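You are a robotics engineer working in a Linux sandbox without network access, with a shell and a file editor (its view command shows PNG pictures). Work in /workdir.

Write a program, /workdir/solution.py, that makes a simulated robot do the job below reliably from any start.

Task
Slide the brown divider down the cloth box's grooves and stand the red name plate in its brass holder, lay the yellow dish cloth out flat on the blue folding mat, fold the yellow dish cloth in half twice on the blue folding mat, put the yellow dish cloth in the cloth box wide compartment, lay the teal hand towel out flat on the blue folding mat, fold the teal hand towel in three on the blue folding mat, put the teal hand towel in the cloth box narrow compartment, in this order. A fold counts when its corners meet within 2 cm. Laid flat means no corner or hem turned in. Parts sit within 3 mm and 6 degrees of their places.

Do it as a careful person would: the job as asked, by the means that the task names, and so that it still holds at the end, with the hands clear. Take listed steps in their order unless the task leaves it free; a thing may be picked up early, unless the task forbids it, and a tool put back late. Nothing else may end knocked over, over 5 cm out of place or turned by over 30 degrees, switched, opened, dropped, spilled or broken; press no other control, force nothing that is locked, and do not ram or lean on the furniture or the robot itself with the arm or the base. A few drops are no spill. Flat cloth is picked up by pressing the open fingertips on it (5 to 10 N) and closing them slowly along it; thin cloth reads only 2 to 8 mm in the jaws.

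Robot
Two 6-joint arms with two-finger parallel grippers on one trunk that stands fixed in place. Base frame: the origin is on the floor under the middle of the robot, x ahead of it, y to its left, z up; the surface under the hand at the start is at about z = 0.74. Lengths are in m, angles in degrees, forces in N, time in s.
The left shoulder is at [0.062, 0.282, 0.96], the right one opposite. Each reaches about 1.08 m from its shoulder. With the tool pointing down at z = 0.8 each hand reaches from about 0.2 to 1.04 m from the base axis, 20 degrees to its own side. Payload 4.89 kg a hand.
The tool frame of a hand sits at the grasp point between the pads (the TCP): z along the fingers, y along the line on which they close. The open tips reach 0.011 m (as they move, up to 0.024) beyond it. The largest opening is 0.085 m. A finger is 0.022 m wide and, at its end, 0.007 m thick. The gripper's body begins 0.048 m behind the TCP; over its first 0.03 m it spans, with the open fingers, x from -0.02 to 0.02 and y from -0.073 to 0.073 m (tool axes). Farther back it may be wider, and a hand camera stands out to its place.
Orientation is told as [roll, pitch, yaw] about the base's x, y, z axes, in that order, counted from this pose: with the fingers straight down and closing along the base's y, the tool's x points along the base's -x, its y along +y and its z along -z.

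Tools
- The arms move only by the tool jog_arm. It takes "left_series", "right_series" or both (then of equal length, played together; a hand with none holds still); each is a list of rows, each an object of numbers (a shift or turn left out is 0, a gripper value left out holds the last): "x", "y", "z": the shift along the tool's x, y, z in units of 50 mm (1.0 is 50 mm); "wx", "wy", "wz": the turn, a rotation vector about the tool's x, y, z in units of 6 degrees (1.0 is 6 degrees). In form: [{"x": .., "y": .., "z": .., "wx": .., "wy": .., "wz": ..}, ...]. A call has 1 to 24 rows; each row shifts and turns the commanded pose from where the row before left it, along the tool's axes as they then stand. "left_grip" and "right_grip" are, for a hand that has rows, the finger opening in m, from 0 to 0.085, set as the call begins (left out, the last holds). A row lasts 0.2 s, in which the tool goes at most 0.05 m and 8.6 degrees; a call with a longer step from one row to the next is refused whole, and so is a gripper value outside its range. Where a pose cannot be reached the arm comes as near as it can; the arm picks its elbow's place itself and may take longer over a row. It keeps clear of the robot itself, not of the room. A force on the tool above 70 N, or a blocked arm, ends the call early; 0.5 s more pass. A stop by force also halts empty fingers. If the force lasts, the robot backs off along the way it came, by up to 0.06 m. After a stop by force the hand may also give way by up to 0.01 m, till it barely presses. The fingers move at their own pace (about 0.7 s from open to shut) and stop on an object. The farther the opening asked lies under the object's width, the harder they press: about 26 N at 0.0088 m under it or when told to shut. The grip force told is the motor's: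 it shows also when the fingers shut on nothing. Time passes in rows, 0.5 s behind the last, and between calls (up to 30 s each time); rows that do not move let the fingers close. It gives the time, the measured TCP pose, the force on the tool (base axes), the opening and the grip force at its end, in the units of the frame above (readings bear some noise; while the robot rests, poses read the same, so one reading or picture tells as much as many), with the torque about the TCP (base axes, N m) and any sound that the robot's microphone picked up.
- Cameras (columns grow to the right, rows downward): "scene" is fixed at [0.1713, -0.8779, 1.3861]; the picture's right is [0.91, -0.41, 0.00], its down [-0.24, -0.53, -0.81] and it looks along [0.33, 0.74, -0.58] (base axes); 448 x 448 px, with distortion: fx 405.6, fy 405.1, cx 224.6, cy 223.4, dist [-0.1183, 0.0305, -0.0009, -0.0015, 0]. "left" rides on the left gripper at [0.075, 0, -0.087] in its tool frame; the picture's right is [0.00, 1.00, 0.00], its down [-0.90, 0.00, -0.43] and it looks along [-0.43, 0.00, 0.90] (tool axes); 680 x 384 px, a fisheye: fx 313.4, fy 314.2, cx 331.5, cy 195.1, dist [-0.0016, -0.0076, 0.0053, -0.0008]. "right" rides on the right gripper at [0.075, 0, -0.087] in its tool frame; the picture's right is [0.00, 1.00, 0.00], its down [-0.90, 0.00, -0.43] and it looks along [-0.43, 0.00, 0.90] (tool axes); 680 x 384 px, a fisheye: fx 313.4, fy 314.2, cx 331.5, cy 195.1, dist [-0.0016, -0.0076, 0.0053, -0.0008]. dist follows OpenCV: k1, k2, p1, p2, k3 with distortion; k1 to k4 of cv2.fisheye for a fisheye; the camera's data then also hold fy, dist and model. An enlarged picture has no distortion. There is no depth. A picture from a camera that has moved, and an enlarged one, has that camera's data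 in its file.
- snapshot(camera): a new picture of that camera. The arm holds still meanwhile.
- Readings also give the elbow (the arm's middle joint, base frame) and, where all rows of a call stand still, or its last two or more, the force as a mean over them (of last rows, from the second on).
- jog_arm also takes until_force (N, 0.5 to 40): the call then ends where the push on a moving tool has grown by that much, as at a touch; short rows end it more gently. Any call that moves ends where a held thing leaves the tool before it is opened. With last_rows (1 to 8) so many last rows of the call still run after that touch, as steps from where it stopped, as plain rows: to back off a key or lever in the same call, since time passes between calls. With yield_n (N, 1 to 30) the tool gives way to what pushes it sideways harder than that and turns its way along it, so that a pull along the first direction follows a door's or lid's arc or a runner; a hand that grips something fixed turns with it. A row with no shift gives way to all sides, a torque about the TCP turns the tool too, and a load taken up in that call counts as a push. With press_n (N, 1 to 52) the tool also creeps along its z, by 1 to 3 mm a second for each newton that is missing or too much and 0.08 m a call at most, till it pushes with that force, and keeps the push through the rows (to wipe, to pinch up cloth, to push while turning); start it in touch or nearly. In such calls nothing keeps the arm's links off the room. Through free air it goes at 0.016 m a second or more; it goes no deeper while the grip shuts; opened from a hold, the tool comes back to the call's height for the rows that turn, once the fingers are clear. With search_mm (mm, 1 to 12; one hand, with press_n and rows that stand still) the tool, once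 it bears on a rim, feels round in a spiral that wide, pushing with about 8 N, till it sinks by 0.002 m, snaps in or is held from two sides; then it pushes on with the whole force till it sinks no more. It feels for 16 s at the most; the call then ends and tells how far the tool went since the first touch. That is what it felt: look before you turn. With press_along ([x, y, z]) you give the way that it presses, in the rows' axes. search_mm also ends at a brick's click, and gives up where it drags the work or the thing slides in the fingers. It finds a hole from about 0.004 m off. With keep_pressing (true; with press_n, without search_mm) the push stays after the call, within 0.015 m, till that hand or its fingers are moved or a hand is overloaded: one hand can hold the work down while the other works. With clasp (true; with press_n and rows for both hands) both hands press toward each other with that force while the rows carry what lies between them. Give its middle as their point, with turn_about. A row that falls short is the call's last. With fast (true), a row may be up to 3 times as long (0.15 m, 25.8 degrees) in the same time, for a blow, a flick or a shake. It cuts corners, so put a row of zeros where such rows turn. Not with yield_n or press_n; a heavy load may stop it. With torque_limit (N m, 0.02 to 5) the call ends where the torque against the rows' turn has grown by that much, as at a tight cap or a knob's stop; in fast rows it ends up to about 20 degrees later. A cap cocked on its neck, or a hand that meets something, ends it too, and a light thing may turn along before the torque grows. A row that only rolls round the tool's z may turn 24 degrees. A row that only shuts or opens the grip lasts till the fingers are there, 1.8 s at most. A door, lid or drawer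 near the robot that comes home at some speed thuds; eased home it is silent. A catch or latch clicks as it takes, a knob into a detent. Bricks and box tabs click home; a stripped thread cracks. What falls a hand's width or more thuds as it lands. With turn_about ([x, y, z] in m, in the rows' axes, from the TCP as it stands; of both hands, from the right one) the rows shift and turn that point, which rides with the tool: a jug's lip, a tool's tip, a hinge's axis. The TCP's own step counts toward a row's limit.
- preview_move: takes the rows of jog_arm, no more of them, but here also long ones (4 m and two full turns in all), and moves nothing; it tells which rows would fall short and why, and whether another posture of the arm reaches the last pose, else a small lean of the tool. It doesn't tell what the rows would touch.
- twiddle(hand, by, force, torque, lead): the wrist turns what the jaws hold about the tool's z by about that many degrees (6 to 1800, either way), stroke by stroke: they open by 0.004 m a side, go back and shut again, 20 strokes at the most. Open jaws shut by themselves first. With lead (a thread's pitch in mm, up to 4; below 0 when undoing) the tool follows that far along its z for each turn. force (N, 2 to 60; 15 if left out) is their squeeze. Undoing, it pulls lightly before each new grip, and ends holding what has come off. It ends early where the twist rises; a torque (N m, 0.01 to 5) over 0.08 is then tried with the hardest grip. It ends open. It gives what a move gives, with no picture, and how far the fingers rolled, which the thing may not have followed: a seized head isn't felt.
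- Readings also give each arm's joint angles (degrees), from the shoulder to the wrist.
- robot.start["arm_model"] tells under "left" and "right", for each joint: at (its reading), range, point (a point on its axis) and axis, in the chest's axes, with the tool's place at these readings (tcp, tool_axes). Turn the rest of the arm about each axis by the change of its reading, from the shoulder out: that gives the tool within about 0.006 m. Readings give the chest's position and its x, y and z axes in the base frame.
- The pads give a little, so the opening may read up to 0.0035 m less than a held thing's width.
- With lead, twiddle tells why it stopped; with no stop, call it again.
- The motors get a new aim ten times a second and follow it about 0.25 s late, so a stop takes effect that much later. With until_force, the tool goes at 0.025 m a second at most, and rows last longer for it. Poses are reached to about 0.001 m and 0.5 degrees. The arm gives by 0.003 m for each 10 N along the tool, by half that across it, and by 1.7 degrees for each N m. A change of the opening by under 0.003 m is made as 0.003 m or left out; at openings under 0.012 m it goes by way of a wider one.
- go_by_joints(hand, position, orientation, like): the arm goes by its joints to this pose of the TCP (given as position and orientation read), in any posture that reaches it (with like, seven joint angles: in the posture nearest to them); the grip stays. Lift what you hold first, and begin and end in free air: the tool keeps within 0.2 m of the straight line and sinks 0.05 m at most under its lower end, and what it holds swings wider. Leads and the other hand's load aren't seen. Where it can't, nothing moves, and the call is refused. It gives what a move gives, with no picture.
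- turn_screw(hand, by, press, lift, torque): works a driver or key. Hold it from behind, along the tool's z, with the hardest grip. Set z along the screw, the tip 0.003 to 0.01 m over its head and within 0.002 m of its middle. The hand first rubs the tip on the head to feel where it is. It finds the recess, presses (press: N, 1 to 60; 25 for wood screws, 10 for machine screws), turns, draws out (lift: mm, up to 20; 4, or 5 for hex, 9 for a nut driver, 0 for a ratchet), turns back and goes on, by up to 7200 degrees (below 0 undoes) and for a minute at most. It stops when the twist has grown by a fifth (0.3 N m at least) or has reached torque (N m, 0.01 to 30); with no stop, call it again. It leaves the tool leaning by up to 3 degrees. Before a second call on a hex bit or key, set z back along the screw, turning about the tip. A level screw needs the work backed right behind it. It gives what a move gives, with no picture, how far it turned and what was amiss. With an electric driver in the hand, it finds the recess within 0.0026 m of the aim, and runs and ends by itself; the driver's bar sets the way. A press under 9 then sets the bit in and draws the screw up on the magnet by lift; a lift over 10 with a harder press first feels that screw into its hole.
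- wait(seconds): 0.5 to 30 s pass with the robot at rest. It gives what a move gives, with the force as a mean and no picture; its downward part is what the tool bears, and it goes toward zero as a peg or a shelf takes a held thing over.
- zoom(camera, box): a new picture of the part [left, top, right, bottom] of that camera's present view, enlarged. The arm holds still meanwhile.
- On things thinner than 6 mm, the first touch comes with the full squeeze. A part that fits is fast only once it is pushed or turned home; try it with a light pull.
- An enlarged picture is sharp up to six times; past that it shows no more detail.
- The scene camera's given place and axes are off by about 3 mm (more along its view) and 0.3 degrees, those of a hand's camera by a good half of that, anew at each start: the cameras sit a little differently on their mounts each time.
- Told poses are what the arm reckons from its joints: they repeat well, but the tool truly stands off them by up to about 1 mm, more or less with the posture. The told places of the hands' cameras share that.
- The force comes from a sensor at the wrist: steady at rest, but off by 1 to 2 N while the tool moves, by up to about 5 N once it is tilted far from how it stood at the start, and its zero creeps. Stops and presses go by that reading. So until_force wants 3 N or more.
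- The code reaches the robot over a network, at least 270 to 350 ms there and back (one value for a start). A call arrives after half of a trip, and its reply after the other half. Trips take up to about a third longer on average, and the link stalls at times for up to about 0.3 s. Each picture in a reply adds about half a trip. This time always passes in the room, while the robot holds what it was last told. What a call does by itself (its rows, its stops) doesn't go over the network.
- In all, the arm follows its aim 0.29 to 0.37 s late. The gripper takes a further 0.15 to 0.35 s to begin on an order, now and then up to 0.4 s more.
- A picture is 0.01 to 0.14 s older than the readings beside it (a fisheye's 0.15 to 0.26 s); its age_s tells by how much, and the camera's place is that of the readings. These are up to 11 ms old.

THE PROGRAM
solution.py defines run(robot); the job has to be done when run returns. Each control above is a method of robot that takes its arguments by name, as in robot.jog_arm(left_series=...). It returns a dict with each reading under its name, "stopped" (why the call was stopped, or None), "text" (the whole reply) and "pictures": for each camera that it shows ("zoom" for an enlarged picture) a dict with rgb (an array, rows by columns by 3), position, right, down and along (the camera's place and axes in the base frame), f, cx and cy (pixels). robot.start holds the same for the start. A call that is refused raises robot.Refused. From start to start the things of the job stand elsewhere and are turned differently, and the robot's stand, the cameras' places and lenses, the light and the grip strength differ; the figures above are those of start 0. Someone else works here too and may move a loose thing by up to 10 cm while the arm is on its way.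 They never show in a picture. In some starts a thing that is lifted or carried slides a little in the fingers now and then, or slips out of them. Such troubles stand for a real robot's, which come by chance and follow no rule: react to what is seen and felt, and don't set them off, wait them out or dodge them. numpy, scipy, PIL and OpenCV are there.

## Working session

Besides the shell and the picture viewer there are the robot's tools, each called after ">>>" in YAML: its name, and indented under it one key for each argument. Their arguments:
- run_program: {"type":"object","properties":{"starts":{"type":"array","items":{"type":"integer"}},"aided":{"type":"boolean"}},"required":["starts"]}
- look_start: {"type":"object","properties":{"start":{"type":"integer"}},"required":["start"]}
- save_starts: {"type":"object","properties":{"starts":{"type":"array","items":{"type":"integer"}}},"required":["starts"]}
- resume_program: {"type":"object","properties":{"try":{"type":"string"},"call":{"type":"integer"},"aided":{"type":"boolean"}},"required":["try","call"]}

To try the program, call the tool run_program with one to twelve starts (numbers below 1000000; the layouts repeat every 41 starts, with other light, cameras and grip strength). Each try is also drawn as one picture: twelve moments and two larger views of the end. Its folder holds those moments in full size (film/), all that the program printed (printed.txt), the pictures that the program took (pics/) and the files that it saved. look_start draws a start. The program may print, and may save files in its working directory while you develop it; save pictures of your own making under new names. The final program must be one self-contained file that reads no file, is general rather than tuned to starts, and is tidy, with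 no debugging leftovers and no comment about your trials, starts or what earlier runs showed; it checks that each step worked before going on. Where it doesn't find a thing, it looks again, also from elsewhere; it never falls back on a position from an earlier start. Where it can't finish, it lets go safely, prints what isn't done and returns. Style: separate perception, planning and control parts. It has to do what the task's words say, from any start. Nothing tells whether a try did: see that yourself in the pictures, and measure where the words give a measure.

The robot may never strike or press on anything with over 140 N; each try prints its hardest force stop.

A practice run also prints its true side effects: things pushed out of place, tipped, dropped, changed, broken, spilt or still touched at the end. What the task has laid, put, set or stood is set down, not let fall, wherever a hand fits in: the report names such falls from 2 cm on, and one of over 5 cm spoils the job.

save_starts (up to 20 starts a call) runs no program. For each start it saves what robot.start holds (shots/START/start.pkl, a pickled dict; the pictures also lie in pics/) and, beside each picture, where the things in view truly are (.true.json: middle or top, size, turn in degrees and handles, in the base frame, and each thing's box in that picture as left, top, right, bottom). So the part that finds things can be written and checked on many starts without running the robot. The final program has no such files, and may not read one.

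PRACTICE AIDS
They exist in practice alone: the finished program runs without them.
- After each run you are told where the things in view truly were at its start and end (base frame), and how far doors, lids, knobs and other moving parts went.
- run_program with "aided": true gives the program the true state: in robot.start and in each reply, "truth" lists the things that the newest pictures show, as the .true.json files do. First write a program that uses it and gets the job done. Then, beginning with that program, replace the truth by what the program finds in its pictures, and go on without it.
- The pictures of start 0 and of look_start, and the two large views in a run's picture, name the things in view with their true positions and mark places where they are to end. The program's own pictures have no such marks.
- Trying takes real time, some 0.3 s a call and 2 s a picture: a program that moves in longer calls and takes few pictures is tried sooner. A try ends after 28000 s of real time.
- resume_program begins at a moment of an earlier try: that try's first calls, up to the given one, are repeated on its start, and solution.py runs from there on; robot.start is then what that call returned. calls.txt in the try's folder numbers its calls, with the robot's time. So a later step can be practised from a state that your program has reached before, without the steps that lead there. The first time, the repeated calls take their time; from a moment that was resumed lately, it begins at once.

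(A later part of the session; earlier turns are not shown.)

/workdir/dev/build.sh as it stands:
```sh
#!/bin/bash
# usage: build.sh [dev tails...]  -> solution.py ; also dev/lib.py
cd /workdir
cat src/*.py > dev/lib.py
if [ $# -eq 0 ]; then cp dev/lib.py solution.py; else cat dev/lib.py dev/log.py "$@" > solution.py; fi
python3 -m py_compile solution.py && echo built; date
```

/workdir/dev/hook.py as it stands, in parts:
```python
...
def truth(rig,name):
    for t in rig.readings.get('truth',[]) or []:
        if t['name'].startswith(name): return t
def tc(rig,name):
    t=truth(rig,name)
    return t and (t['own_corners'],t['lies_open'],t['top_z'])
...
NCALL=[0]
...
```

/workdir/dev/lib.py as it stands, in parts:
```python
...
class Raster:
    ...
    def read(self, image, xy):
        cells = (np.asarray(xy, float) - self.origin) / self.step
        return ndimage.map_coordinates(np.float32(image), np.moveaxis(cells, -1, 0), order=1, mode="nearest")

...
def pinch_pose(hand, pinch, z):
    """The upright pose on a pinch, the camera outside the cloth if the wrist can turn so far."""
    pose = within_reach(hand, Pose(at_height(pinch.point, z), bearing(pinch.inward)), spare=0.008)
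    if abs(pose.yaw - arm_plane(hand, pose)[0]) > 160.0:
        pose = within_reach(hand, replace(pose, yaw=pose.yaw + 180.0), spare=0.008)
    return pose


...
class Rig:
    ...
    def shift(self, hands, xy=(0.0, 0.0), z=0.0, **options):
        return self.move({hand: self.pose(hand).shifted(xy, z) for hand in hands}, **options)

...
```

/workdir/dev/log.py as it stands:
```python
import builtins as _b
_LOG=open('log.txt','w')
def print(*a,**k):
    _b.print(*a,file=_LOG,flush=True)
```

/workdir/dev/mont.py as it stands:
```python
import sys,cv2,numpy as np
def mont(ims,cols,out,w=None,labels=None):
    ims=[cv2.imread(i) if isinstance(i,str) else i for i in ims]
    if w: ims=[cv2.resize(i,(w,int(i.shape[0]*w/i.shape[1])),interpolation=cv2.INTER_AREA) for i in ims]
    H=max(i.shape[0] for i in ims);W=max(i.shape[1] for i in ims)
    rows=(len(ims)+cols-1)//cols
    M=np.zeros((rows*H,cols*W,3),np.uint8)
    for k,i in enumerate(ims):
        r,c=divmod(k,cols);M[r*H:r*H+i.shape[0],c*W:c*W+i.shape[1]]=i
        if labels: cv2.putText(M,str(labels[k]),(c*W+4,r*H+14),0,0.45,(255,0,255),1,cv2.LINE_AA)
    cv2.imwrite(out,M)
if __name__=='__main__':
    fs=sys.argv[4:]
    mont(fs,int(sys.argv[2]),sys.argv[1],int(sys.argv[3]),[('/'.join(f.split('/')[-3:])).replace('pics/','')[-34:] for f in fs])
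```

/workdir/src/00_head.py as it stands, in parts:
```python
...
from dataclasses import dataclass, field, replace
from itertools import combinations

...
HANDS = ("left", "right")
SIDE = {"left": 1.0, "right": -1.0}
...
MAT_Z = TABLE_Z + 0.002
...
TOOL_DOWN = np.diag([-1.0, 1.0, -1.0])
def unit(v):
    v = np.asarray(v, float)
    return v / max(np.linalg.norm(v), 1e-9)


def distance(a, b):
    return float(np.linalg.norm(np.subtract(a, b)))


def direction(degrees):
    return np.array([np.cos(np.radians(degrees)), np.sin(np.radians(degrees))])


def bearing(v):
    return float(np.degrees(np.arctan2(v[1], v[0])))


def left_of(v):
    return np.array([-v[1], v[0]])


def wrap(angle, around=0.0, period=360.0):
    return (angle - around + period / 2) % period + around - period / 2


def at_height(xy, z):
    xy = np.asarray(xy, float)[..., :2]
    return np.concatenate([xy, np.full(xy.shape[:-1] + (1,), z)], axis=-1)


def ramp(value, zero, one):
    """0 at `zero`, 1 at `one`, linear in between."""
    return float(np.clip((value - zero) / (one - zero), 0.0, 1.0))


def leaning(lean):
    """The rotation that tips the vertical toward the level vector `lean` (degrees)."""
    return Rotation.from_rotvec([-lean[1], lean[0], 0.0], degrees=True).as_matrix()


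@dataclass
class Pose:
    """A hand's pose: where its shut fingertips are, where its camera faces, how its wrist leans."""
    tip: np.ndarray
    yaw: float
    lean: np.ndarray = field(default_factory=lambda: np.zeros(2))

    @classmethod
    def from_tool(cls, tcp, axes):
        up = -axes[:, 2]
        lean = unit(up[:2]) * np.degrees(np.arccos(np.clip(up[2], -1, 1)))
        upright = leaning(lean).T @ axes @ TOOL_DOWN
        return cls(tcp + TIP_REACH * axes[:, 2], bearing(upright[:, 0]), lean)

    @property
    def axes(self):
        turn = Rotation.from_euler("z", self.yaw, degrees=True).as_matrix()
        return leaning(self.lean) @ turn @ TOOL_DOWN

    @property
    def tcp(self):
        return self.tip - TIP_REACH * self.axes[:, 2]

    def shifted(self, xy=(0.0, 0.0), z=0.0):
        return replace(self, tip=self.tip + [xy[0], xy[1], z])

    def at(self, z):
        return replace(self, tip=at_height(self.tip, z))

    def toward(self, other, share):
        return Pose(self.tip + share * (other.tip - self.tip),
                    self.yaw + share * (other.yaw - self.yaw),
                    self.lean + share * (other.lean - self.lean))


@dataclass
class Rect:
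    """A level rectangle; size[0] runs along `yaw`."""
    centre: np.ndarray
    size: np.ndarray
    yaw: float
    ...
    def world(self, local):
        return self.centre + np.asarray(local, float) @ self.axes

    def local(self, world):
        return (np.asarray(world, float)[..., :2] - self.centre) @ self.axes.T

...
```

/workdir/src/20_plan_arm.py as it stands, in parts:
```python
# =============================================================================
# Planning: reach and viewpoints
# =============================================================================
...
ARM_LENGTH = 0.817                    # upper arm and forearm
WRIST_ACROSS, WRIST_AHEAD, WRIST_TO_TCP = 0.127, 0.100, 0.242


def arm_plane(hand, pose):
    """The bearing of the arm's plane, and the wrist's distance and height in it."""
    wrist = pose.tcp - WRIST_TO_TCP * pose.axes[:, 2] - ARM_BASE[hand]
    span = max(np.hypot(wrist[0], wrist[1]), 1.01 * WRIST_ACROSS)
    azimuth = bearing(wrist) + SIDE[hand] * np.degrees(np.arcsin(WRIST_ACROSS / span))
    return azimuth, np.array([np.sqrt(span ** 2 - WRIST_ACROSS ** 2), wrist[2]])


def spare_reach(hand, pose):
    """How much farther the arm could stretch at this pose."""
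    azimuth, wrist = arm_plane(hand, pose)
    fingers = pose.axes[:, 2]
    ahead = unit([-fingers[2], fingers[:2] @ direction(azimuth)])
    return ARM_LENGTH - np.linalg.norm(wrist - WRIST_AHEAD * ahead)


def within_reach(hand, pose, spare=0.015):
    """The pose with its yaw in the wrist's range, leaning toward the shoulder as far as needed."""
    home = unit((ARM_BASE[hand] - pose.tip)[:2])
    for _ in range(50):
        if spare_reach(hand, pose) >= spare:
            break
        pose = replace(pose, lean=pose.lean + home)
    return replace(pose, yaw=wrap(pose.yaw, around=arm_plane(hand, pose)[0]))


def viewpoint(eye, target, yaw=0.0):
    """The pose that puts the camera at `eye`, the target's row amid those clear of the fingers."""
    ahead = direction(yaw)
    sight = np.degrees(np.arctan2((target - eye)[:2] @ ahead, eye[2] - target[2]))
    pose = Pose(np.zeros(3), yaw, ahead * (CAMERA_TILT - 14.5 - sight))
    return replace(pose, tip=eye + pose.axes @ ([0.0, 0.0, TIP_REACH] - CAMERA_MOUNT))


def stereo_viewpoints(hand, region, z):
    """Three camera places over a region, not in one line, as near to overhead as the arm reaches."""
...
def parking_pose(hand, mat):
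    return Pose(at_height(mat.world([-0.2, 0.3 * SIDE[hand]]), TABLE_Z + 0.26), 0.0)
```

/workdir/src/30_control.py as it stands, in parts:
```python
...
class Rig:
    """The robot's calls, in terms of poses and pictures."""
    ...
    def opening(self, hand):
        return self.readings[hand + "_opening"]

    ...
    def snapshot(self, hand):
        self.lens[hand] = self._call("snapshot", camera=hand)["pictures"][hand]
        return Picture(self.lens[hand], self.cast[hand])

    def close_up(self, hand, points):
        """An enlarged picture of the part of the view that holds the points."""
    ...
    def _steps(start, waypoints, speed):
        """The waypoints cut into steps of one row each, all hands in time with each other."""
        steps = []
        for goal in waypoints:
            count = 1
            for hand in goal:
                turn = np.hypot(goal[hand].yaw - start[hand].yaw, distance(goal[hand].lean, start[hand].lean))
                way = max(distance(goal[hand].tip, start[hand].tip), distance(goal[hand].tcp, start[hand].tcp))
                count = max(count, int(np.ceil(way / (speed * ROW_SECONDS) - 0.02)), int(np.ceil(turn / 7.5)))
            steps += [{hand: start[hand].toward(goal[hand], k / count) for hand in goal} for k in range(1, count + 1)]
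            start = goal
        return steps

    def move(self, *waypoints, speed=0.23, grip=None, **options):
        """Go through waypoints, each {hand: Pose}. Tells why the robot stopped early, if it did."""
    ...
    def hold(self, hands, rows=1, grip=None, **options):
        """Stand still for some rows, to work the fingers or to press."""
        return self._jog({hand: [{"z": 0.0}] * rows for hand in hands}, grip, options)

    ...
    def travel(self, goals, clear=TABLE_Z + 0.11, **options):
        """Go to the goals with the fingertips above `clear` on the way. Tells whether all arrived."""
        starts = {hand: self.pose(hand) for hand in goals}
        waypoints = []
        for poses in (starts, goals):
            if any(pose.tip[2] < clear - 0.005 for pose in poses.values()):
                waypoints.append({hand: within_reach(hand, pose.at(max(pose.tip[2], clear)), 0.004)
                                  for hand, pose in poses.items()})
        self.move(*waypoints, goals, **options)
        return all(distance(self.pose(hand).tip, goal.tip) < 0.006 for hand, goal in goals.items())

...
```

View /tmp/m.png

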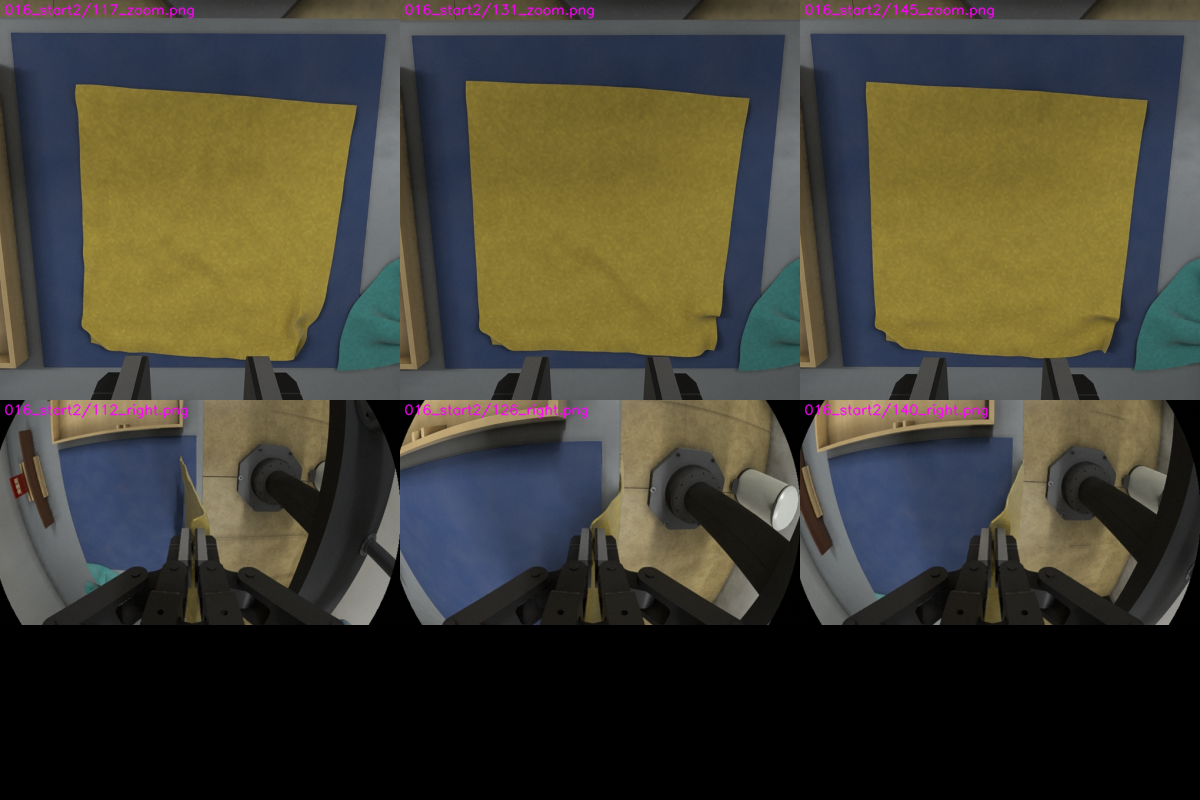

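```bash
cd /workdir && python3 - <<'EOF'
s=open('src/20_plan_arm.py').read()
old=s[s.index('def viewpoint'):]
head=s[:s.index('def viewpoint')]
head=head.replace('# Planning: reach and viewpoints','# Planning: reach, clearance and viewpoints')
head=head.replace("WRIST_TO_TCP = 0.127, 0.100, 0.242\n","WRIST_TO_TCP = 0.127, 0.100, 0.242\nWRIST_RANGE = 168.0\nHAND_CLEARANCE, ROOM_CLEARANCE = 0.022, 0.003\n")
head=head.replace('''    """The pose with its yaw in the wrist's range, leaning toward the shoulder as far as needed."""''','''    """The pose, leaning toward the shoulder as far as the arm needs."""''')
head=head.replace("    return replace(pose, yaw=wrap(pose.yaw, around=arm_plane(hand, pose)[0]))\n","    return pose\n")
new='''@dataclass
class Obstacle:
    footprint: Rect
    top: float


def hand_spheres(hand, pose, opening):
    """Centres and radii of spheres that cover the fingers, gripper, camera and wrist."""
    half = opening / 2
    parts = [(0, 0, z, 0.041) for z in (-0.095, -0.135, -0.175, -0.22, -0.262)] + [(0.081, 0, -0.1, 0.03)]
    for side in (1, -1):
        parts += [(0, side * (half + 0.002), 0.015, 0.009), (0, side * (half + 0.004), -0.004, 0.012),
                  (0, side * (half + 0.02), -0.027, 0.016), (0, side * (0.046 + 0.2 * half), -0.061, 0.019)]
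    parts = np.array(parts)
    axes = pose.axes
    across = at_height(direction(arm_plane(hand, pose)[0] + 90.0), 0.0)
    back = unit(np.cross(across, axes[:, 2]))
    links = [WRIST_AHEAD * a * back + SIDE[hand] * WRIST_ACROSS * b * across
             for a, b in ((0.5, 0.0), (1.0, -0.15), (1.0, 0.4), (1.0, 1.0))]
    centres = pose.tcp + np.vstack([parts[:, :3] @ axes.T, np.array(links) - WRIST_TO_TCP * axes[:, 2]])
    return centres, np.r_[parts[:, 3], [0.043] * len(links)]


def hand_gap(poses, opening):
    """The free space between the two hands."""
    if len(poses) < 2:
        return np.inf
    (first, first_radii), (second, second_radii) = (hand_spheres(h, p, opening) for h, p in poses.items())
    return np.min(np.linalg.norm(first[:, None] - second, axis=2) - first_radii[:, None] - second_radii)


def room_gap(hand, pose, opening, obstacles):
    """The free space between a hand and the nearest obstacle."""
    centres, radii = hand_spheres(hand, pose, opening)
    gap = np.inf
    for obstacle in obstacles:
        outside = np.column_stack([np.abs(obstacle.footprint.local(centres)) - obstacle.footprint.size / 2,
                                   centres[:, 2] - obstacle.top])
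        gap = min(gap, np.min(np.linalg.norm(outside.clip(0), axis=1) - radii))
    return gap


def ways_to_follow(hand, track, openings, obstacles):
    """The track as the hand can follow it: with the camera on either side, where that is possible."""
    track = [within_reach(hand, pose, spare=0.008) for pose in track]
    azimuths = [arm_plane(hand, pose)[0] for pose in track]
    if any(spare_reach(hand, pose) < 0.0 for pose in track):
        return []
    ways = [[replace(pose, yaw=pose.yaw + turn) for pose in track] for turn in np.arange(-540.0, 541.0, 180.0)]
    return [way for way in ways
            if all(abs(pose.yaw - azimuth) < WRIST_RANGE for pose, azimuth in zip(way, azimuths))
            and all(room_gap(hand, pose, opening, obstacles) >= ROOM_CLEARANCE for pose, opening in zip(way, openings))]


def assign_hands(tracks, obstacles, first_opening=0.0, last_opening=0.0):
    """Give each of one or two tracks of poses a hand, the wrists leaning apart as far as they must.

    Returns the waypoints, each {hand: Pose} in the tracks' order; or None if the hands have no room.
    """
    openings = [first_opening] + [0.0] * (len(tracks[0]) - 2) + [last_opening]
    if len(tracks) == 1:
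        for hand in sorted(HANDS, key=lambda hand: -min(spare_reach(hand, pose) for pose in tracks[0])):
            ways = ways_to_follow(hand, tracks[0], openings, obstacles)
            if ways:
                return [{hand: pose} for pose in min(ways, key=lambda way: abs(way[0].yaw))]
        return None
    apart = [unit((first.tip - second.tip)[:2]) for first, second in zip(*tracks)]
    orders = [hands for hands in (HANDS, HANDS[::-1]) if all(SIDE[hands[0]] * a[1] > -0.25 for a in apart)]
    for lean in (0.0, 6.0, 12.0, 18.0, 25.0):
        options = []
        for hands in orders:
            ways = [ways_to_follow(hand, [replace(p, lean=p.lean + sign * lean * a) for p, a in zip(track, apart)],
                                   openings, obstacles) for hand, track, sign in zip(hands, tracks, (1, -1))]
            for pair in product(*ways):
                path = [dict(zip(hands, poses)) for poses in zip(*pair)]
                options.append((min(hand_gap(poses, opening) for poses, opening in zip(path, openings)), path))
        gap, path = max(options, key=lambda option: option[0], default=(0.0, None))
        if gap >= HAND_CLEARANCE:
            return path
    return None


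def route(starts, goals, clear):
    """Waypoints from starts to goals, the fingertips above `clear` and the hands apart on the way."""
    def raised(poses, aside=0.0):
        return {hand: within_reach(hand, pose.at(max(pose.tip[2], clear)).shifted((0.0, SIDE[hand] * aside)), 0.004)
                for hand, pose in poses.items()}

    for aside in (0.0, 0.04, 0.08, 0.14):
        first, last = raised(starts, aside), raised(goals, aside)
        between = [{hand: first[hand].toward(last[hand], share) for hand in goals} for share in np.linspace(0, 1, 12)]
        gaps = [hand_gap(poses, 0.04) for poses in between]
        if min(gaps) >= HAND_CLEARANCE + 0.01:
            break
    return [raised(starts), first, last, raised(goals), goals]


'''
open('src/20_plan_arm.py','w').write(head+new+old)
s=open('src/00_head.py').read()
s=s.replace('import combinations','import combinations, product')
s=s.replace('''    return Rotation.from_rotvec([-lean[1], lean[0], 0.0], degrees=True).as_matrix()''','''    return cv2.Rodrigues(np.radians([-lean[1], lean[0], 0.0]))[0]''')
s=s.replace('''        turn = Rotation.from_euler("z", self.yaw, degrees=True).as_matrix()
        return leaning(self.lean) @ turn @ TOOL_DOWN''','''        return leaning(self.lean) @ cv2.Rodrigues(np.radians([0.0, 0.0, self.yaw]))[0] @ TOOL_DOWN''')
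open('src/00_head.py','w').write(s)
s=open('src/30_control.py').read()
a=s.index('        starts = {hand: self.pose(hand) for hand in goals}');b=s.index('        return all(distance(self.pose')
s=s[:a]+'        self.move(*route({hand: self.pose(hand) for hand in goals}, goals, clear), **options)\n'+s[b:]
s=s.replace('''            count = 1
''','''            count = 0
''').replace("int(np.ceil(turn / 7.5))","int(np.ceil(turn / 7.5 - 0.02))").replace('''            start = goal
        return steps''','''            start = goal
        return steps or [start]''')
open('src/30_control.py','w').write(s)
EOF
tail -1 runs/016_start2/calls.txt
cat > dev/lab.py <<'EOF'
class Lab:
    def __init__(s,robot,centre,name='yellow'):
        s.rig=Rig(robot);s.mat=Rect(np.array(centre),np.array([.35,.37]),0.0);s.name=name
        s.box=Rect(s.mat.centre+[0.0075,-0.35],np.array([.312,.296]),0.0)
        s.obst=[Obstacle(Rect(s.box.world(c),np.array(z),0.0),t) for c,z,t in (((0,.145),(.312,.006),.776),((0,-.145),(.312,.006),.776),((.153,0),(.006,.296),.776),((-.153,0),(.006,.296),.776),((-.0335,0),(.006,.28),.791),((.1635,0),(.006,.06),.816))]
    def look(s,region=None,tag=''):
        rig,mat=s.rig,s.mat
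        region=mat.corners() if region is None else region
        rig.travel({'right':stereo_viewpoints('right',region,MAT_Z)[0],'left':parking_pose('left',mat)})
        rig.close_up('right',at_height(region,MAT_Z));print('RESULT',tag,tc(rig,s.name),'call',NCALL[0])
    def corners(s):
        s.rig.snapshot('right')
        return np.array(truth(s.rig,s.name)['own_corners'])[:,:2]
    def pinch(s,P,w,clear=MAT_Z+0.07):
        rig=s.rig
        print('RES arrive',rig.travel({h:p.shifted(z=0.012) for h,p in P.items()},grip=w,clear=clear),'gap',hand_gap(P,w),P)
        rig.hold(P,rows=8,press_n=7)
        rig.hold(P,rows=2,press_n=7,grip=0.0)
        print('RES pinch',[rig.opening(h) for h in P])
    def wipe(s,strokes,force=2.5,z=MAT_Z):
        rig=s.rig
        path=assign_hands([[Pose(at_height(p,z+0.006),bearing(b-a)+90) for p in (a,b)] for a,b in strokes],s.obst)
        rig.travel(path[0],grip=0.0,clear=MAT_Z+0.07)
        rig.hold(path[0],rows=5,press_n=force)
        rig.move({h:p.at(rig.pose(h).tip[2]) for h,p in path[1].items()},speed=0.04,press_n=force)
def fold_track(point,inward,bite,crease,n,short,lean=25.0,lift=0.72,z1=0.008):
    """point: cloth edge point; crease: a point of the crease; n: fold direction"""
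    start=point+bite*inward
    mirror=lambda v:v-2*(v@n)*n
    goal=crease+mirror(point-crease)+short*mirror(inward)
    R=(crease-point)@n
    turn=2*wrap(bearing(n)-bearing(inward))
    T=[]
    for a in np.linspace(0,180,10):
        u=(1-np.cos(np.radians(a)))/2
        T.append(Pose(at_height(start+u*(goal-start),MAT_Z+0.002+z1*u+lift*R*np.sin(np.radians(a))),bearing(inward)+90+turn*a/180,n*lean*ramp(a,60,170)))
    return T
EOF
cat > dev/t7.py <<'EOF'
@guarded
def run(robot):
    L=Lab(robot,[0.67,-0.08]);rig=L.rig
    C=L.corners()
    u=unit(C[2]-C[1]);n=-left_of(u)
    L.wipe([(C[2]-0.04*u-0.014*n,C[2]+0.02*u-0.006*n),(C[1]+0.04*u-0.014*n,C[1]-0.02*u-0.006*n)])
    L.look(tag='ironed')
    C=L.corners()
    n=unit(C[2]+C[3]-C[0]-C[1]);mid=C.mean(0)
    path=assign_hands([fold_track(C[k],unit(mid-C[k]),0.009,mid,n,0.012) for k in (0,1)],L.obst,0.032,0.02)
    L.pinch(path[0],0.032)
    rig.move(*path[1:],speed=0.15)
    print('RES',L.corners().tolist())
    rig.hold(HANDS,rows=1,grip=0.025)
    L.look(tag='fold1')
    C0=C;C=L.corners()
    A=(C[0]+C[3])/2;D=(C0[0]+C0[3])/2+0.002*n
    A2=(C[1]+C[2])/2;D2=(C0[1]+C0[2])/2+0.002*n
    m=unit(A2+D2-A-D);mid=(A+D+A2+D2)/4
    path=assign_hands([fold_track(p,d,0.012,mid,m,0.012,z1=0.014) for p,d in ((A,unit(m-n)),(D,unit(m+n)))],L.obst,0.04,0.02)
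    L.pinch(path[0],0.04)
    rig.move(*path[1:],speed=0.15)
    print('RES',L.corners().tolist())
    rig.hold(HANDS,rows=1,grip=0.025)
    L.look(Rect((A2+D2)/2-0.07*m,np.array([.22,.22]),0).corners(),tag='fold2')
EOF
dev/build.sh dev/hook.py dev/lab.py dev/t7.py
```

```text
112 251.4 s zoom
built
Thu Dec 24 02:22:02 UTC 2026
```

>>> resume_program:
  try: "runs/016_start2"
  call: 112
  aided: true

```text
start 2: the program ran to its end; ended at 283 s after 16 calls; force stops 0; side effects: none; picture: runs/017_start2/film.png
truly, at the start (base frame, m): brown divider middle [0.935, -0.202, 0.768], turned -84.0 degrees; red name plate middle [0.994, -0.196, 0.781], turned -84.0 degrees; yellow dish cloth middle [0.603, 0.25, 0.759], its own corners [[0.589, 0.253, 0.741], [0.593, 0.186, 0.741], [0.683, 0.245, 0.741], [0.572, 0.336, 0.741]], 21% lying open; blue folding mat top [0.67, -0.08, 0.742], turned -90.0 degrees; cloth box wide compartment top [0.738, -0.43, 0.746], turned -90.0 degrees; teal hand towel middle [0.812, 0.205, 0.752], its own corners [[0.891, 0.285, 0.773], [0.884, 0.178, 0.741], [0.848, 0.086, 0.743], [0.694, 0.232, 0.742]], 44% lying open; cloth box narrow compartment top [0.584, -0.43, 0.746], turned -90.0 degrees; cloth box middle [0.685, -0.43, 0.758], turned -90.0 degrees
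truly, at the end (base frame, m): brown divider middle [0.935, -0.202, 0.768], turned -84.0 degrees; red name plate middle [0.994, -0.196, 0.781], turned -84.0 degrees; yellow dish cloth middle [0.698, -0.086, 0.744], its own corners [[0.557, -0.231, 0.743], [0.829, -0.211, 0.743], [0.838, 0.048, 0.754], [0.557, 0.058, 0.743]], 97% lying open; blue folding mat top [0.67, -0.08, 0.742], turned -90.0 degrees; cloth box wide compartment top [0.738, -0.43, 0.746], turned -90.0 degrees; teal hand towel middle [0.812, 0.205, 0.752], its own corners [[0.891, 0.285, 0.773], [0.884, 0.178, 0.741], [0.848, 0.086, 0.743], [0.692, 0.231, 0.742]], 45% lying open; cloth box narrow compartment top [0.584, -0.43, 0.746], turned -90.0 degrees; slotted rest middle [0.964, -0.199, 0.749], turned -84.0 degrees
Traceback (most recent call last):
  File "solution.py", line 782, in run
    try: f(robot)
         ~^^^^^^^
  File "solution.py", line 862, in run
    L.pinch(path[0],0.04)
            ~~~~^^^
TypeError: 'NoneType' object is not subscriptable
```

```bash
cd /workdir; R=$(ls -d runs/* | tail -1); cat $R/log.txt | cut -c1-300; python3 dev/mont.py /tmp/m.png 3 500 $(ls $R/pics/*zoom.png | tail -3)
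```

```text
  #2 jog 12 rows real 4.9 clock 255.5 {'left_grip': 0.0, 'right_grip': 0.0} ('l', [0.8062, 0.0057, 0.7493], -10.5, [-0.2, 0.1], [0.3, 0.4, 0.2], 0.0) ('r', [0.7963, -0.1669, 0.7483], 4.4, [0.0, -0.4], [0.3, -0.4, 0.1], 0.0)  
  #3 jog 5 rows real 4.7 clock 257.5 {'press_n': 2.5} ('l', [0.806, 0.0056, 0.7442], -10.6, [-0.2, 0.1], [-0.1, 0.3, 0.0], 0.0) ('r', [0.7964, -0.1665, 0.743], 4.4, [-0.1, -0.4], [0.4, 0.3, 0.0], 0.0)  
  #4 jog 8 rows real 8.5 clock 260.1 {'press_n': 2.5} ('l', [0.8175, 0.0668, 0.7433], -10.6, [-0.2, -0.1], [-0.1, -2.0, 2.6], 0.0) ('r', [0.8016, -0.228, 0.7428], 4.5, [0.1, 0.2], [-0.5, 1.6, 3.0], 0.0)  
  #5 jog 12 rows real 7.0 clock 264.4 {} ('l', [0.4715, 0.2188, 1.0014], 0.1, [0.3, 0.1], [-0.1, -0.1, -0.3], 0.0) ('r', [0.7228, -0.0811, 1.0798], 0.2, [11.0, 0.2], [0.1, 0.4, -0.2], 0.0)  
RESULT ironed ([[0.538, -0.212, 0.743], [0.811, -0.214, 0.743], [0.825, 0.059, 0.754], [0.554, 0.074, 0.743]], 0.98, 0.757) call 6
  #8 jog 13 rows real 4.6 clock 270.0 {'left_grip': 0.032, 'right_grip': 0.032} ('l', [0.5438, -0.204, 0.755], -46.0, [-0.0, -0.3], [-0.3, 0.0, 0.1], 0.032) ('r', [0.8043, -0.2069, 0.7556], 42.6, [-0.1, -0.4], [0.1, 0.0, 0.0], 0.032)  
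RES arrive True gap 0.07629093136922728 {'left': Pose(tip=array([ 0.54448101, -0.20575528,  0.744     ]), yaw=np.float64(-46.06372513389141), lean=array([0., 0.])), 'right': Pose(tip=array([ 0.80491901, -0.20736512,  0.744     ]), yaw=np.float64(42.50583834413746), lean=array([0., 0.]))}
  #9 jog 8 rows real 5.9 clock 272.6 {'press_n': 7} ('l', [0.5437, -0.2038, 0.7428], -46.0, [-0.1, -0.4], [-0.8, 0.8, 7.1], 0.032) ('r', [0.8047, -0.2067, 0.7416], 42.6, [0.0, -0.5], [-1.3, -1.3, 8.7], 0.0324)  
  #10 jog 2 rows real 6.8 clock 274.7 {'left_grip': 0.0, 'right_grip': 0.0, 'press_n': 7} ('l', [0.5458, -0.2031, 0.7436], -45.9, [-0.6, -0.6], [2.5, 3.9, 8.3], 0.0013) ('r', [0.8029, -0.2043, 0.7427], 42.6, [0.3, -0.2], [-4.8, 4.0, 7.0], 0.0023)  
RES pinch [0.0013, 0.0023]
  #11 jog 18 rows real 6.5 clock 276.2 {} ('l', [0.5446, -0.1833, 0.7966], -30.8, [0.3, 0.4], [0.3, -0.7, -0.3], 0.0) ('r', [0.8069, -0.1883, 0.7935], 25.9, [-0.3, 0.2], [0.0, 0.2, -0.8], 0.0023) stopped in row 4 (left hand): the held thing left the tool; the commanded pose is now the measured one 
RES [[0.557, -0.231], [0.807, -0.188], [0.838, 0.048], [0.557, 0.058]]
  #13 jog 1 rows real 3.1 clock 278.3 {'left_grip': 0.025, 'right_grip': 0.025} ('l', [0.5445, -0.1831, 0.7966], -30.9, [0.3, 0.3], [-0.1, -0.4, -0.1], 0.0248) ('r', [0.8069, -0.188, 0.7936], 25.9, [-0.3, 0.1], [0.1, 0.1, -0.4], 0.0252)  
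  #14 jog 12 rows real 2.4 clock 281.7 {} ('l', [0.4687, 0.2197, 0.9993], 0.1, [-0.0, 0.6], [-0.3, -0.4, 0.0], 0.0248) ('r', [0.7221, -0.0794, 1.0799], -0.1, [11.0, -0.0], [0.0, 0.1, -0.3], 0.0252)  
RESULT fold1 ([[0.557, -0.231, 0.743], [0.829, -0.211, 0.743], [0.838, 0.048, 0.754], [0.557, 0.058, 0.743]], 0.97, 0.758) call 15
Traceback (most recent call last):
  File "solution.py", line 782, in run
    try: f(robot)
         ~^^^^^^^
  File "solution.py", line 862, in run
    L.pinch(path[0],0.04)
            ~~~~^^^
TypeError: 'NoneType' object is not subscriptable
```

View /tmp/m.png

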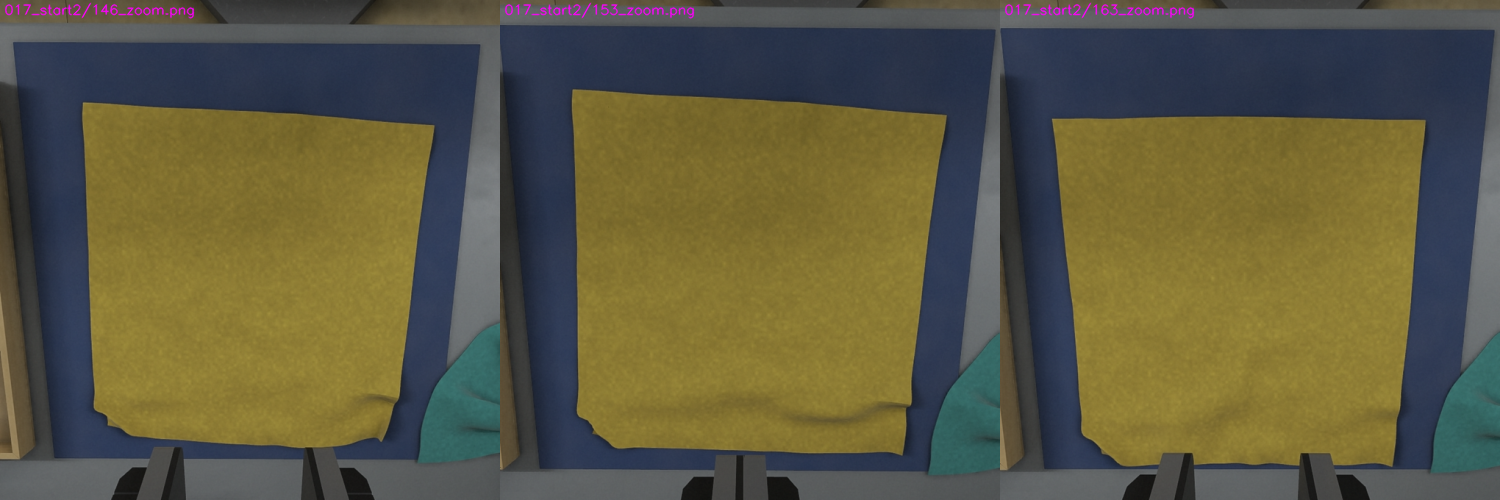

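```bash
cd /workdir && for r in 014 015 016 017; do grep -B1 "left_grip': 0.0, 'right_grip': 0.0, 'press_n" runs/${r}_start2/log.txt | grep -v '^--' | sed -E 's/\{.*\}//; s/, \[-?[0-9.]+, -?[0-9.]+\],//g' | cut -c1-200; done; grep -n "" runs/014_start2/calls.txt | sed -n 78,86p; head -c 600 runs/017_start2/printed.txt
```

```text
  #4 jog 4 rows real 2.5 clock 178.9  ('l', [0.5584, 0.053, 0.7423], -90.3 [-1.8, 1.2, 7.8], 0.036) ('r', [0.5573, -0.1993, 0.7418], 89.6 [-1.0, -0.5, 9.6], 0.036)  
  #7 jog 2 rows real 14.9 clock 186.1  ('l', [0.5587, 0.0526, 0.7442], -90.5 [-0.2, 1.0, 7.1], 0.0079) ('r', [0.557, -0.1991, 0.7437], 89.5 [-1.0, 0.1, 8.0], 0.0029)  
  #3 jog 7 rows real 4.2 clock 179.0  ('l', [0.5504, 0.0523, 0.7414], -136.2 [0.5, 0.6, 6.2], 0.04) ('r', [0.546, -0.2026, 0.7412], 136.3 [-0.4, -0.2, 4.6], 0.04)  
  #4 jog 2 rows real 13.3 clock 185.2  ('l', [0.5516, 0.0509, 0.7432], -136.1 [3.4, -4.2, 7.1], 0.0023) ('r', [0.5472, -0.2011, 0.7432], 136.4 [3.7, 3.6, 6.4], 0.0016)  
  #16 jog 7 rows real 4.3 clock 202.3  ('l', [0.7953, 0.0534, 0.7416], -45.1 [-1.4, 1.6, 7.4], 0.0409) ('r', [0.7889, -0.192, 0.7424], 45.7 [-1.8, -1.1, 9.9], 0.0295)  
  #17 jog 2 rows real 5.7 clock 204.2  ('l', [0.7946, 0.0512, 0.7436], -45.2 [-1.0, -2.2, 7.6], 0.002) ('r', [0.7886, -0.1908, 0.743], 45.8 [-2.3, 1.9, 7.6], 0.002)  
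  #28 jog 7 rows real 6.4 clock 219.3  ('l', [0.5549, 0.0497, 0.743], -88.5 [-2.1, 1.0, 9.1], 0.0301) ('r', [0.5483, -0.197, 0.7425], 91.7 [-0.7, 0.1, 4.8], 0.0301)  
  #29 jog 2 rows real 8.1 clock 221.7  ('l', [0.5559, 0.0494, 0.7441], -88.7 [1.9, -1.1, 6.5], 0.0076) ('r', [0.5499, -0.1969, 0.7434], 91.7 [2.3, 0.8, 7.1], 0.0023)  
  #40 jog 7 rows real 6.9 clock 236.1  ('l', [0.7847, 0.0616, 0.7427], -44.0 [-1.8, 1.3, 9.1], 0.0304) ('r', [0.7821, -0.1882, 0.7426], 47.4 [-2.0, -0.3, 8.6], 0.0245)  
  #41 jog 2 rows real 21.6 clock 242.3  ('l', [0.7836, 0.0597, 0.7436], -44.2 [-1.4, -4.0, 5.8], 0.002) ('r', [0.7825, -0.1875, 0.743], 47.5 [-1.4, -0.3, 8.3], 0.0023)  
  #52 jog 7 rows real 4.5 clock 257.0  ('l', [0.5432, 0.0535, 0.7435], -88.7 [-1.8, 1.5, 8.2], 0.0239) ('r', [0.5466, -0.199, 0.7413], 91.8 [-0.2, -0.5, 3.9], 0.0409)  
  #53 jog 2 rows real 8.2 clock 260.1  ('l', [0.5434, 0.053, 0.7435], -88.7 [-0.5, -1.4, 7.1], 0.0) ('r', [0.5485, -0.1989, 0.743], 91.8 [3.3, 1.0, 5.9], 0.0023)  
  #3 jog 6 rows real 4.6 clock 176.9  ('l', [0.7975, 0.0476, 0.7416], -46.5 [-1.4, 1.0, 7.5], 0.0403) ('r', [0.7995, -0.19, 0.7411], 47.0 [-1.2, -0.7, 8.0], 0.0403)  
  #4 jog 2 rows real 6.1 clock 178.9  ('l', [0.7958, 0.0437, 0.7452], -46.7 [-5.5, -8.9, 7.7], 0.0023) ('r', [0.798, -0.1871, 0.7428], 47.0 [-3.1, 6.7, 5.9], 0.0023)  
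  #15 jog 6 rows real 4.9 clock 203.1  ('l', [0.8196, 0.0281, 0.7417], -52.9 [-1.5, 0.3, 7.8], 0.0409) ('r', [0.8032, -0.1946, 0.7411], 43.8 [-1.4, -1.0, 7.6], 0.0403)  
  #16 jog 2 rows real 7.3 clock 205.4  ('l', [0.8187, 0.0268, 0.7435], -53.2 [-2.3, -4.3, 5.7], 0.0085) ('r', [0.8025, -0.1929, 0.7427], 43.9 [-1.7, 3.7, 5.8], 0.0023)  
  #27 jog 6 rows real 4.1 clock 232.1  ('l', [0.8093, 0.0435, 0.7418], -48.0 [-1.7, 1.6, 8.9], 0.0403) ('r', [0.8029, -0.1929, 0.7409], 45.4 [-1.3, -0.8, 7.2], 0.0403)  
  #28 jog 2 rows real 8.1 clock 234.4  ('l', [0.808, 0.0398, 0.7435], -48.2 [-2.9, -6.7, 7.0], 0.0029) ('r', [0.8026, -0.191, 0.7428], 45.4 [-1.1, 4.6, 6.0], 0.0023)  
  #9 jog 8 rows real 5.9 clock 272.6  ('l', [0.5437, -0.2038, 0.7428], -46.0 [-0.8, 0.8, 7.1], 0.032) ('r', [0.8047, -0.2067, 0.7416], 42.6 [-1.3, -1.3, 8.7], 0.0324)  
  #10 jog 2 rows real 6.8 clock 274.7  ('l', [0.5458, -0.2031, 0.7436], -45.9 [2.5, 3.9, 8.3], 0.0013) ('r', [0.8029, -0.2043, 0.7427], 42.6 [-4.8, 4.0, 7.0], 0.0023)  
78:78 175.5 s jog_arm
79:79 177.1 s jog_arm
80:80 178.9 s jog_arm
81:81 179.2 s snapshot
82:82 179.7 s zoom
83:83 186.1 s jog_arm
84:84 186.4 s zoom
85:85 189.2 s jog_arm
86:86 189.6 s zoom
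Traceback (most recent call last):
  File "solution.py", line 782, in run
    try: f(robot)
         ~^^^^^^^
  File "solution.py", line 862, in run
    L.pinch(path[0],0.04)
            ~~~~^^^
TypeError: 'NoneType' object is not subscriptable
```

```bash
cd /workdir && python3 - <<'EOF'
s=open('dev/lab.py').read()
a=s.index('    def pinch');b=s.index('    def wipe')
s=s[:a]+'''    def pinch(s,P,ins,w,clear=MAT_Z+0.07,f=7):
        rig=s.rig
        print('RES arrive',rig.travel({h:p.shifted(-d*w/2,0.012) for (h,p),d in zip(P.items(),ins)},grip=w,clear=clear),'gap %.3f'%hand_gap(P,w),[p.lean for p in P.values()])
        rig.hold(P,rows=7,press_n=f)
        rig.move({h:p.at(rig.pose(h).tip[2]) for h,p in P.items()},speed=0.04,press_n=f)
        rig.hold(P,rows=2,press_n=f,grip=0.0)
        print('RES pinch',[rig.opening(h) for h in P],s.corners().tolist())
'''+s[b:]
open('dev/lab.py','w').write(s)
EOF
cat > dev/t7.py <<'EOF'
@guarded
def run(robot):
    L=Lab(robot,[0.67,-0.08]);rig=L.rig
    C=L.corners()
    n=unit(C[2]+C[3]-C[0]-C[1]);mid=C.mean(0);m=-left_of(n)
    path=assign_hands([fold_track(p,n,0.024,mid,n,0.018,lean=40) for p in (C[0]+0.011*m,C[1]-0.008*m-0.008*n)],L.obst,0.03,0.02)
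    L.pinch(path[0],[n,n],0.03)
    rig.move(*path[1:],speed=0.15)
    print('RES',L.corners().tolist())
    rig.hold(HANDS,rows=1,grip=0.02)
    for h in HANDS: rig.close_up(h,rig.pose(h).tip+np.array([[.04,.04,0],[-.04,-.04,0],[.04,-.04,0],[-.04,.04,0]]))
    rig.shift(HANDS,xy=n*0.03,z=0.02,speed=0.1)
    L.look(tag='fold1')
    C0=C;C=L.corners()
    A=C[3];D=(C0[0]+C0[3])/2+0.002*n
    A2=C[2];D2=(C0[1]+C0[2])/2+0.002*n
    m=unit(A2+D2-A-D);mid=(A+D+A2+D2)/4
    path=assign_hands([fold_track(p,m,0.028,mid,m,0.02,z1=0.014,lean=40) for p in (A-0.014*n,D+0.014*n)],L.obst,0.036,0.02)
    L.pinch(path[0],[m,m],0.036)
    rig.move(*path[1:],speed=0.15)
    print('RES',L.corners().tolist())
    rig.hold(HANDS,rows=1,grip=0.02)
    for h in HANDS: rig.close_up(h,rig.pose(h).tip+np.array([[.04,.04,0],[-.04,-.04,0],[.04,-.04,0],[-.04,.04,0]]))
    rig.shift(HANDS,xy=m*0.02,z=0.02,speed=0.1)
    L.look(Rect((A2+D2)/2-0.07*m,np.array([.22,.22]),0).corners(),tag='fold2')
EOF
dev/build.sh dev/hook.py dev/lab.py dev/t7.py
```

```text
built
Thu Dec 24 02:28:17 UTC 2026
```

>>> resume_program:
  try: "runs/016_start2"
  call: 112
  aided: true

```text
start 2: the program ran to its end; ended at 314 s after 30 calls; force stops 0; side effects: none; picture: runs/018_start2/film.png
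truly, at the start (base frame, m): brown divider middle [0.935, -0.202, 0.768], turned -84.0 degrees; red name plate middle [0.994, -0.196, 0.781], turned -84.0 degrees; yellow dish cloth middle [0.603, 0.25, 0.759], its own corners [[0.589, 0.253, 0.741], [0.593, 0.186, 0.741], [0.683, 0.245, 0.741], [0.572, 0.336, 0.741]], 21% lying open; blue folding mat top [0.67, -0.08, 0.742], turned -90.0 degrees; cloth box wide compartment top [0.738, -0.43, 0.746], turned -90.0 degrees; teal hand towel middle [0.812, 0.205, 0.752], its own corners [[0.891, 0.285, 0.773], [0.884, 0.178, 0.741], [0.848, 0.086, 0.743], [0.694, 0.232, 0.742]], 44% lying open; cloth box narrow compartment top [0.584, -0.43, 0.746], turned -90.0 degrees; cloth box middle [0.685, -0.43, 0.758], turned -90.0 degrees
truly, at the end (base frame, m): brown divider middle [0.935, -0.202, 0.768], turned -84.0 degrees; red name plate middle [0.994, -0.196, 0.781], turned -84.0 degrees; yellow dish cloth middle [0.692, 0.011, 0.745], its own corners [[0.556, 0.093, 0.755], [0.823, 0.071, 0.748], [0.825, 0.057, 0.745], [0.553, 0.073, 0.743]], 53% lying open; blue folding mat top [0.67, -0.08, 0.742], turned -90.0 degrees; cloth box wide compartment top [0.738, -0.43, 0.746], turned -90.0 degrees; teal hand towel middle [0.812, 0.205, 0.752], its own corners [[0.891, 0.285, 0.773], [0.884, 0.178, 0.741], [0.848, 0.086, 0.743], [0.692, 0.231, 0.742]], 45% lying open; cloth box narrow compartment top [0.584, -0.43, 0.746], turned -90.0 degrees; slotted rest middle [0.964, -0.199, 0.749], turned -84.0 degrees
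```

```bash
cd /workdir; R=$(ls -d runs/* | tail -1); cat $R/log.txt | cut -c1-280; python3 dev/mont.py /tmp/m.png 3 420 $(ls $R/pics/*zoom.png | tail -6)
```

```text
  #2 jog 17 rows real 5.5 clock 256.7 {'right_grip': 0.03, 'left_grip': 0.03} ('l', [0.8004, -0.2068, 0.7563], -3.1, [-7.9, 6.2], [-0.2, 0.1, -0.1], 0.0304) ('r', [0.5476, -0.2025, 0.7558], -3.0, [0.1, -0.0], [0.1, -0.1, -0.2], 0.0304)  
RES arrive True gap 0.053 [array([0., 0.]), array([-7.71602142,  6.36105443])]
  #3 jog 7 rows real 4.8 clock 259.1 {'press_n': 7} ('l', [0.8012, -0.2078, 0.7458], -3.2, [-8.1, 6.1], [0.0, -0.2, 7.2], 0.0304) ('r', [0.5477, -0.2017, 0.7422], -2.9, [-0.0, -0.3], [-2.0, 0.6, 8.9], 0.0308)  
  #4 jog 3 rows real 6.0 clock 261.3 {'press_n': 7} ('l', [0.8021, -0.1924, 0.7415], -3.2, [-7.5, 6.8], [-1.4, -1.6, 3.6], 0.0308) ('r', [0.5505, -0.1897, 0.7411], -3.5, [0.1, 0.4], [-1.1, -1.4, 5.5], 0.0304)  
  #5 jog 2 rows real 18.0 clock 267.5 {'right_grip': 0.0, 'left_grip': 0.0, 'press_n': 7} ('l', [0.8006, -0.1938, 0.748], -3.3, [-7.5, 6.9], [-2.8, -4.1, 7.4], 0.0023) ('r', [0.5512, -0.1876, 0.7429], -3.4, [-0.2, -0.1], [0.8, 4.3, 7.4], 0.0029)  
RES pinch [0.0029, 0.0023] [[0.542, -0.187], [0.806, -0.193], [0.822, 0.046], [0.554, 0.074]]
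  #7 jog 18 rows real 16.6 clock 272.7 {} ('l', [0.8147, 0.0369, 0.7527], -3.0, [1.9, 39.9], [-1.5, 1.7, 7.6], 0.0023) ('r', [0.5633, 0.0571, 0.7522], -3.0, [2.1, 40.4], [0.2, 2.3, 8.9], 0.0029)  
RES [[0.554, 0.058], [0.822, 0.042], [0.821, 0.047], [0.553, 0.073]]
  #9 jog 1 rows real 7.3 clock 275.9 {'left_grip': 0.02, 'right_grip': 0.02} ('l', [0.8143, 0.0374, 0.7539], -3.0, [1.9, 39.9], [-0.5, -0.3, 0.4], 0.02) ('r', [0.5639, 0.058, 0.7533], -3.0, [1.9, 40.7], [-1.2, -0.9, 2.0], 0.0196)  
  #13 jog 2 rows real 6.2 clock 279.8 {} ('l', [0.8156, 0.0656, 0.7685], -2.7, [2.1, 39.6], [-0.2, 0.2, -0.2], 0.0203) ('r', [0.5656, 0.085, 0.7691], -2.8, [2.4, 40.2], [-1.4, -0.8, 1.1], 0.0196)  
  #14 jog 15 rows real 1.8 clock 281.9 {} ('l', [0.8096, 0.1381, 0.8516], -2.7, [1.9, 39.3], [0.0, 1.1, -0.2], 0.0203) ('r', [0.5687, 0.0066, 0.8552], -3.0, [2.7, 39.1], [-1.6, -0.8, 2.6], 0.02) stopped in row 6 (left hand): the arm was blocked; the commanded pose is now the meas
RESULT fold1 ([[0.556, 0.093, 0.755], [0.823, 0.069, 0.755], [0.825, 0.055, 0.75], [0.553, 0.073, 0.743]], 0.53, 0.76) call 15
  #17 jog 18 rows real 1.4 clock 284.2 {'left_grip': 0.036, 'right_grip': 0.036} ('l', [0.8051, 0.139, 0.8492], -3.5, [2.5, 39.1], [-0.1, 0.6, -0.4], 0.0364) ('r', [0.5683, -0.0072, 0.8536], -2.4, [2.5, 39.2], [-0.7, -0.9, 1.2], 0.0356) stopped in row 3 (left hand): the arm was b
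RES arrive False gap 0.030 [array([0., 0.]), array([ 0., -0.])]
  #18 jog 7 rows real 2.3 clock 286.5 {'press_n': 7} ('l', [0.8044, 0.1302, 0.8345], -3.5, [2.5, 39.2], [-0.4, 0.5, -0.1], 0.0364) ('r', [0.5671, -0.0161, 0.8403], -2.5, [2.7, 39.3], [-1.0, -0.1, 1.6], 0.0356)  ['the left forearm leant on something, up to 23 N', 'hardest press of
  #19 jog 24 rows real 4.9 clock 292.3 {'press_n': 7} ('l', [0.6295, 0.0455, 0.7732], -72.8, [0.4, 8.7], [-0.2, -0.2, 0.3], 0.0364) ('r', [0.572, -0.0643, 0.7972], 66.6, [0.3, 9.0], [-0.3, -0.1, 0.4], 0.0356)  ['hardest press of base, trunk or arm so far: 65 N', 'stops so far: 2'
  #20 jog 15 rows real 4.1 clock 296.4 {'press_n': 7} ('l', [0.5796, 0.0527, 0.7927], -93.1, [0.2, 0.3], [0.5, 0.4, 0.3], 0.0364) ('r', [0.5741, -0.0602, 0.799], 86.7, [0.2, -0.0], [-0.1, 0.3, -0.2], 0.0356)  ['hardest press of base, trunk or arm so far: 65 N', 'stops so far: 2']
  #21 jog 2 rows real 2.0 clock 298.3 {'left_grip': 0.0, 'right_grip': 0.0, 'press_n': 7} ('l', [0.5796, 0.0526, 0.7887], -93.1, [0.2, 0.3], [-0.2, 0.7, 0.3], 0.0) ('r', [0.5743, -0.0602, 0.7942], 86.7, [0.2, -0.0], [0.3, 0.3, 0.4], 0.0)  ['hardest press of base, trunk or arm so 
RES pinch [0.0, 0.0] [[0.556, 0.093], [0.823, 0.069], [0.825, 0.055], [0.553, 0.073]]
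  #23 jog 17 rows real 8.0 clock 304.1 {} ('l', [0.8041, 0.0454, 0.7583], -93.1, [21.0, 7.2], [0.2, 0.3, 0.4], 0.0) ('r', [0.7974, -0.0662, 0.7586], 87.0, [24.6, -9.3], [-0.3, 0.4, -0.8], 0.0)  ['hardest press of base, trunk or arm so far: 65 N', 'stops so far: 2']
RES [[0.556, 0.093], [0.823, 0.07], [0.825, 0.056], [0.553, 0.073]]
  #25 jog 1 rows real 5.0 clock 306.2 {'left_grip': 0.02, 'right_grip': 0.02} ('l', [0.8041, 0.0454, 0.7583], -93.1, [21.0, 7.2], [0.1, 0.3, 0.4], 0.02) ('r', [0.7974, -0.0663, 0.7586], 87.0, [24.6, -9.3], [-0.1, 0.6, -0.9], 0.02)  ['hardest press of base, trunk or arm so far: 65
  #28 jog 2 rows real 3.7 clock 309.0 {} ('l', [0.8158, 0.0461, 0.771], -93.1, [20.9, 7.2], [0.4, 0.3, 0.6], 0.02) ('r', [0.811, -0.0672, 0.7731], 86.9, [24.3, -9.5], [-0.1, 0.4, -1.2], 0.02)  ['hardest press of base, trunk or arm so far: 65 N', 'stops so far: 2']
  #29 jog 15 rows real 2.7 clock 313.0 {} ('l', [0.4701, 0.2208, 1.0], -0.0, [-0.2, 0.1], [0.0, 0.2, 0.6], 0.02) ('r', [0.7931, -0.0191, 0.9125], 0.1, [7.5, -0.3], [0.1, 0.0, -1.0], 0.02)  ['hardest press of base, trunk or arm so far: 65 N', 'stops so far: 2']
RESULT fold2 ([[0.556, 0.093, 0.755], [0.823, 0.071, 0.748], [0.825, 0.057, 0.745], [0.553, 0.073, 0.743]], 0.53, 0.759) call 30
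```

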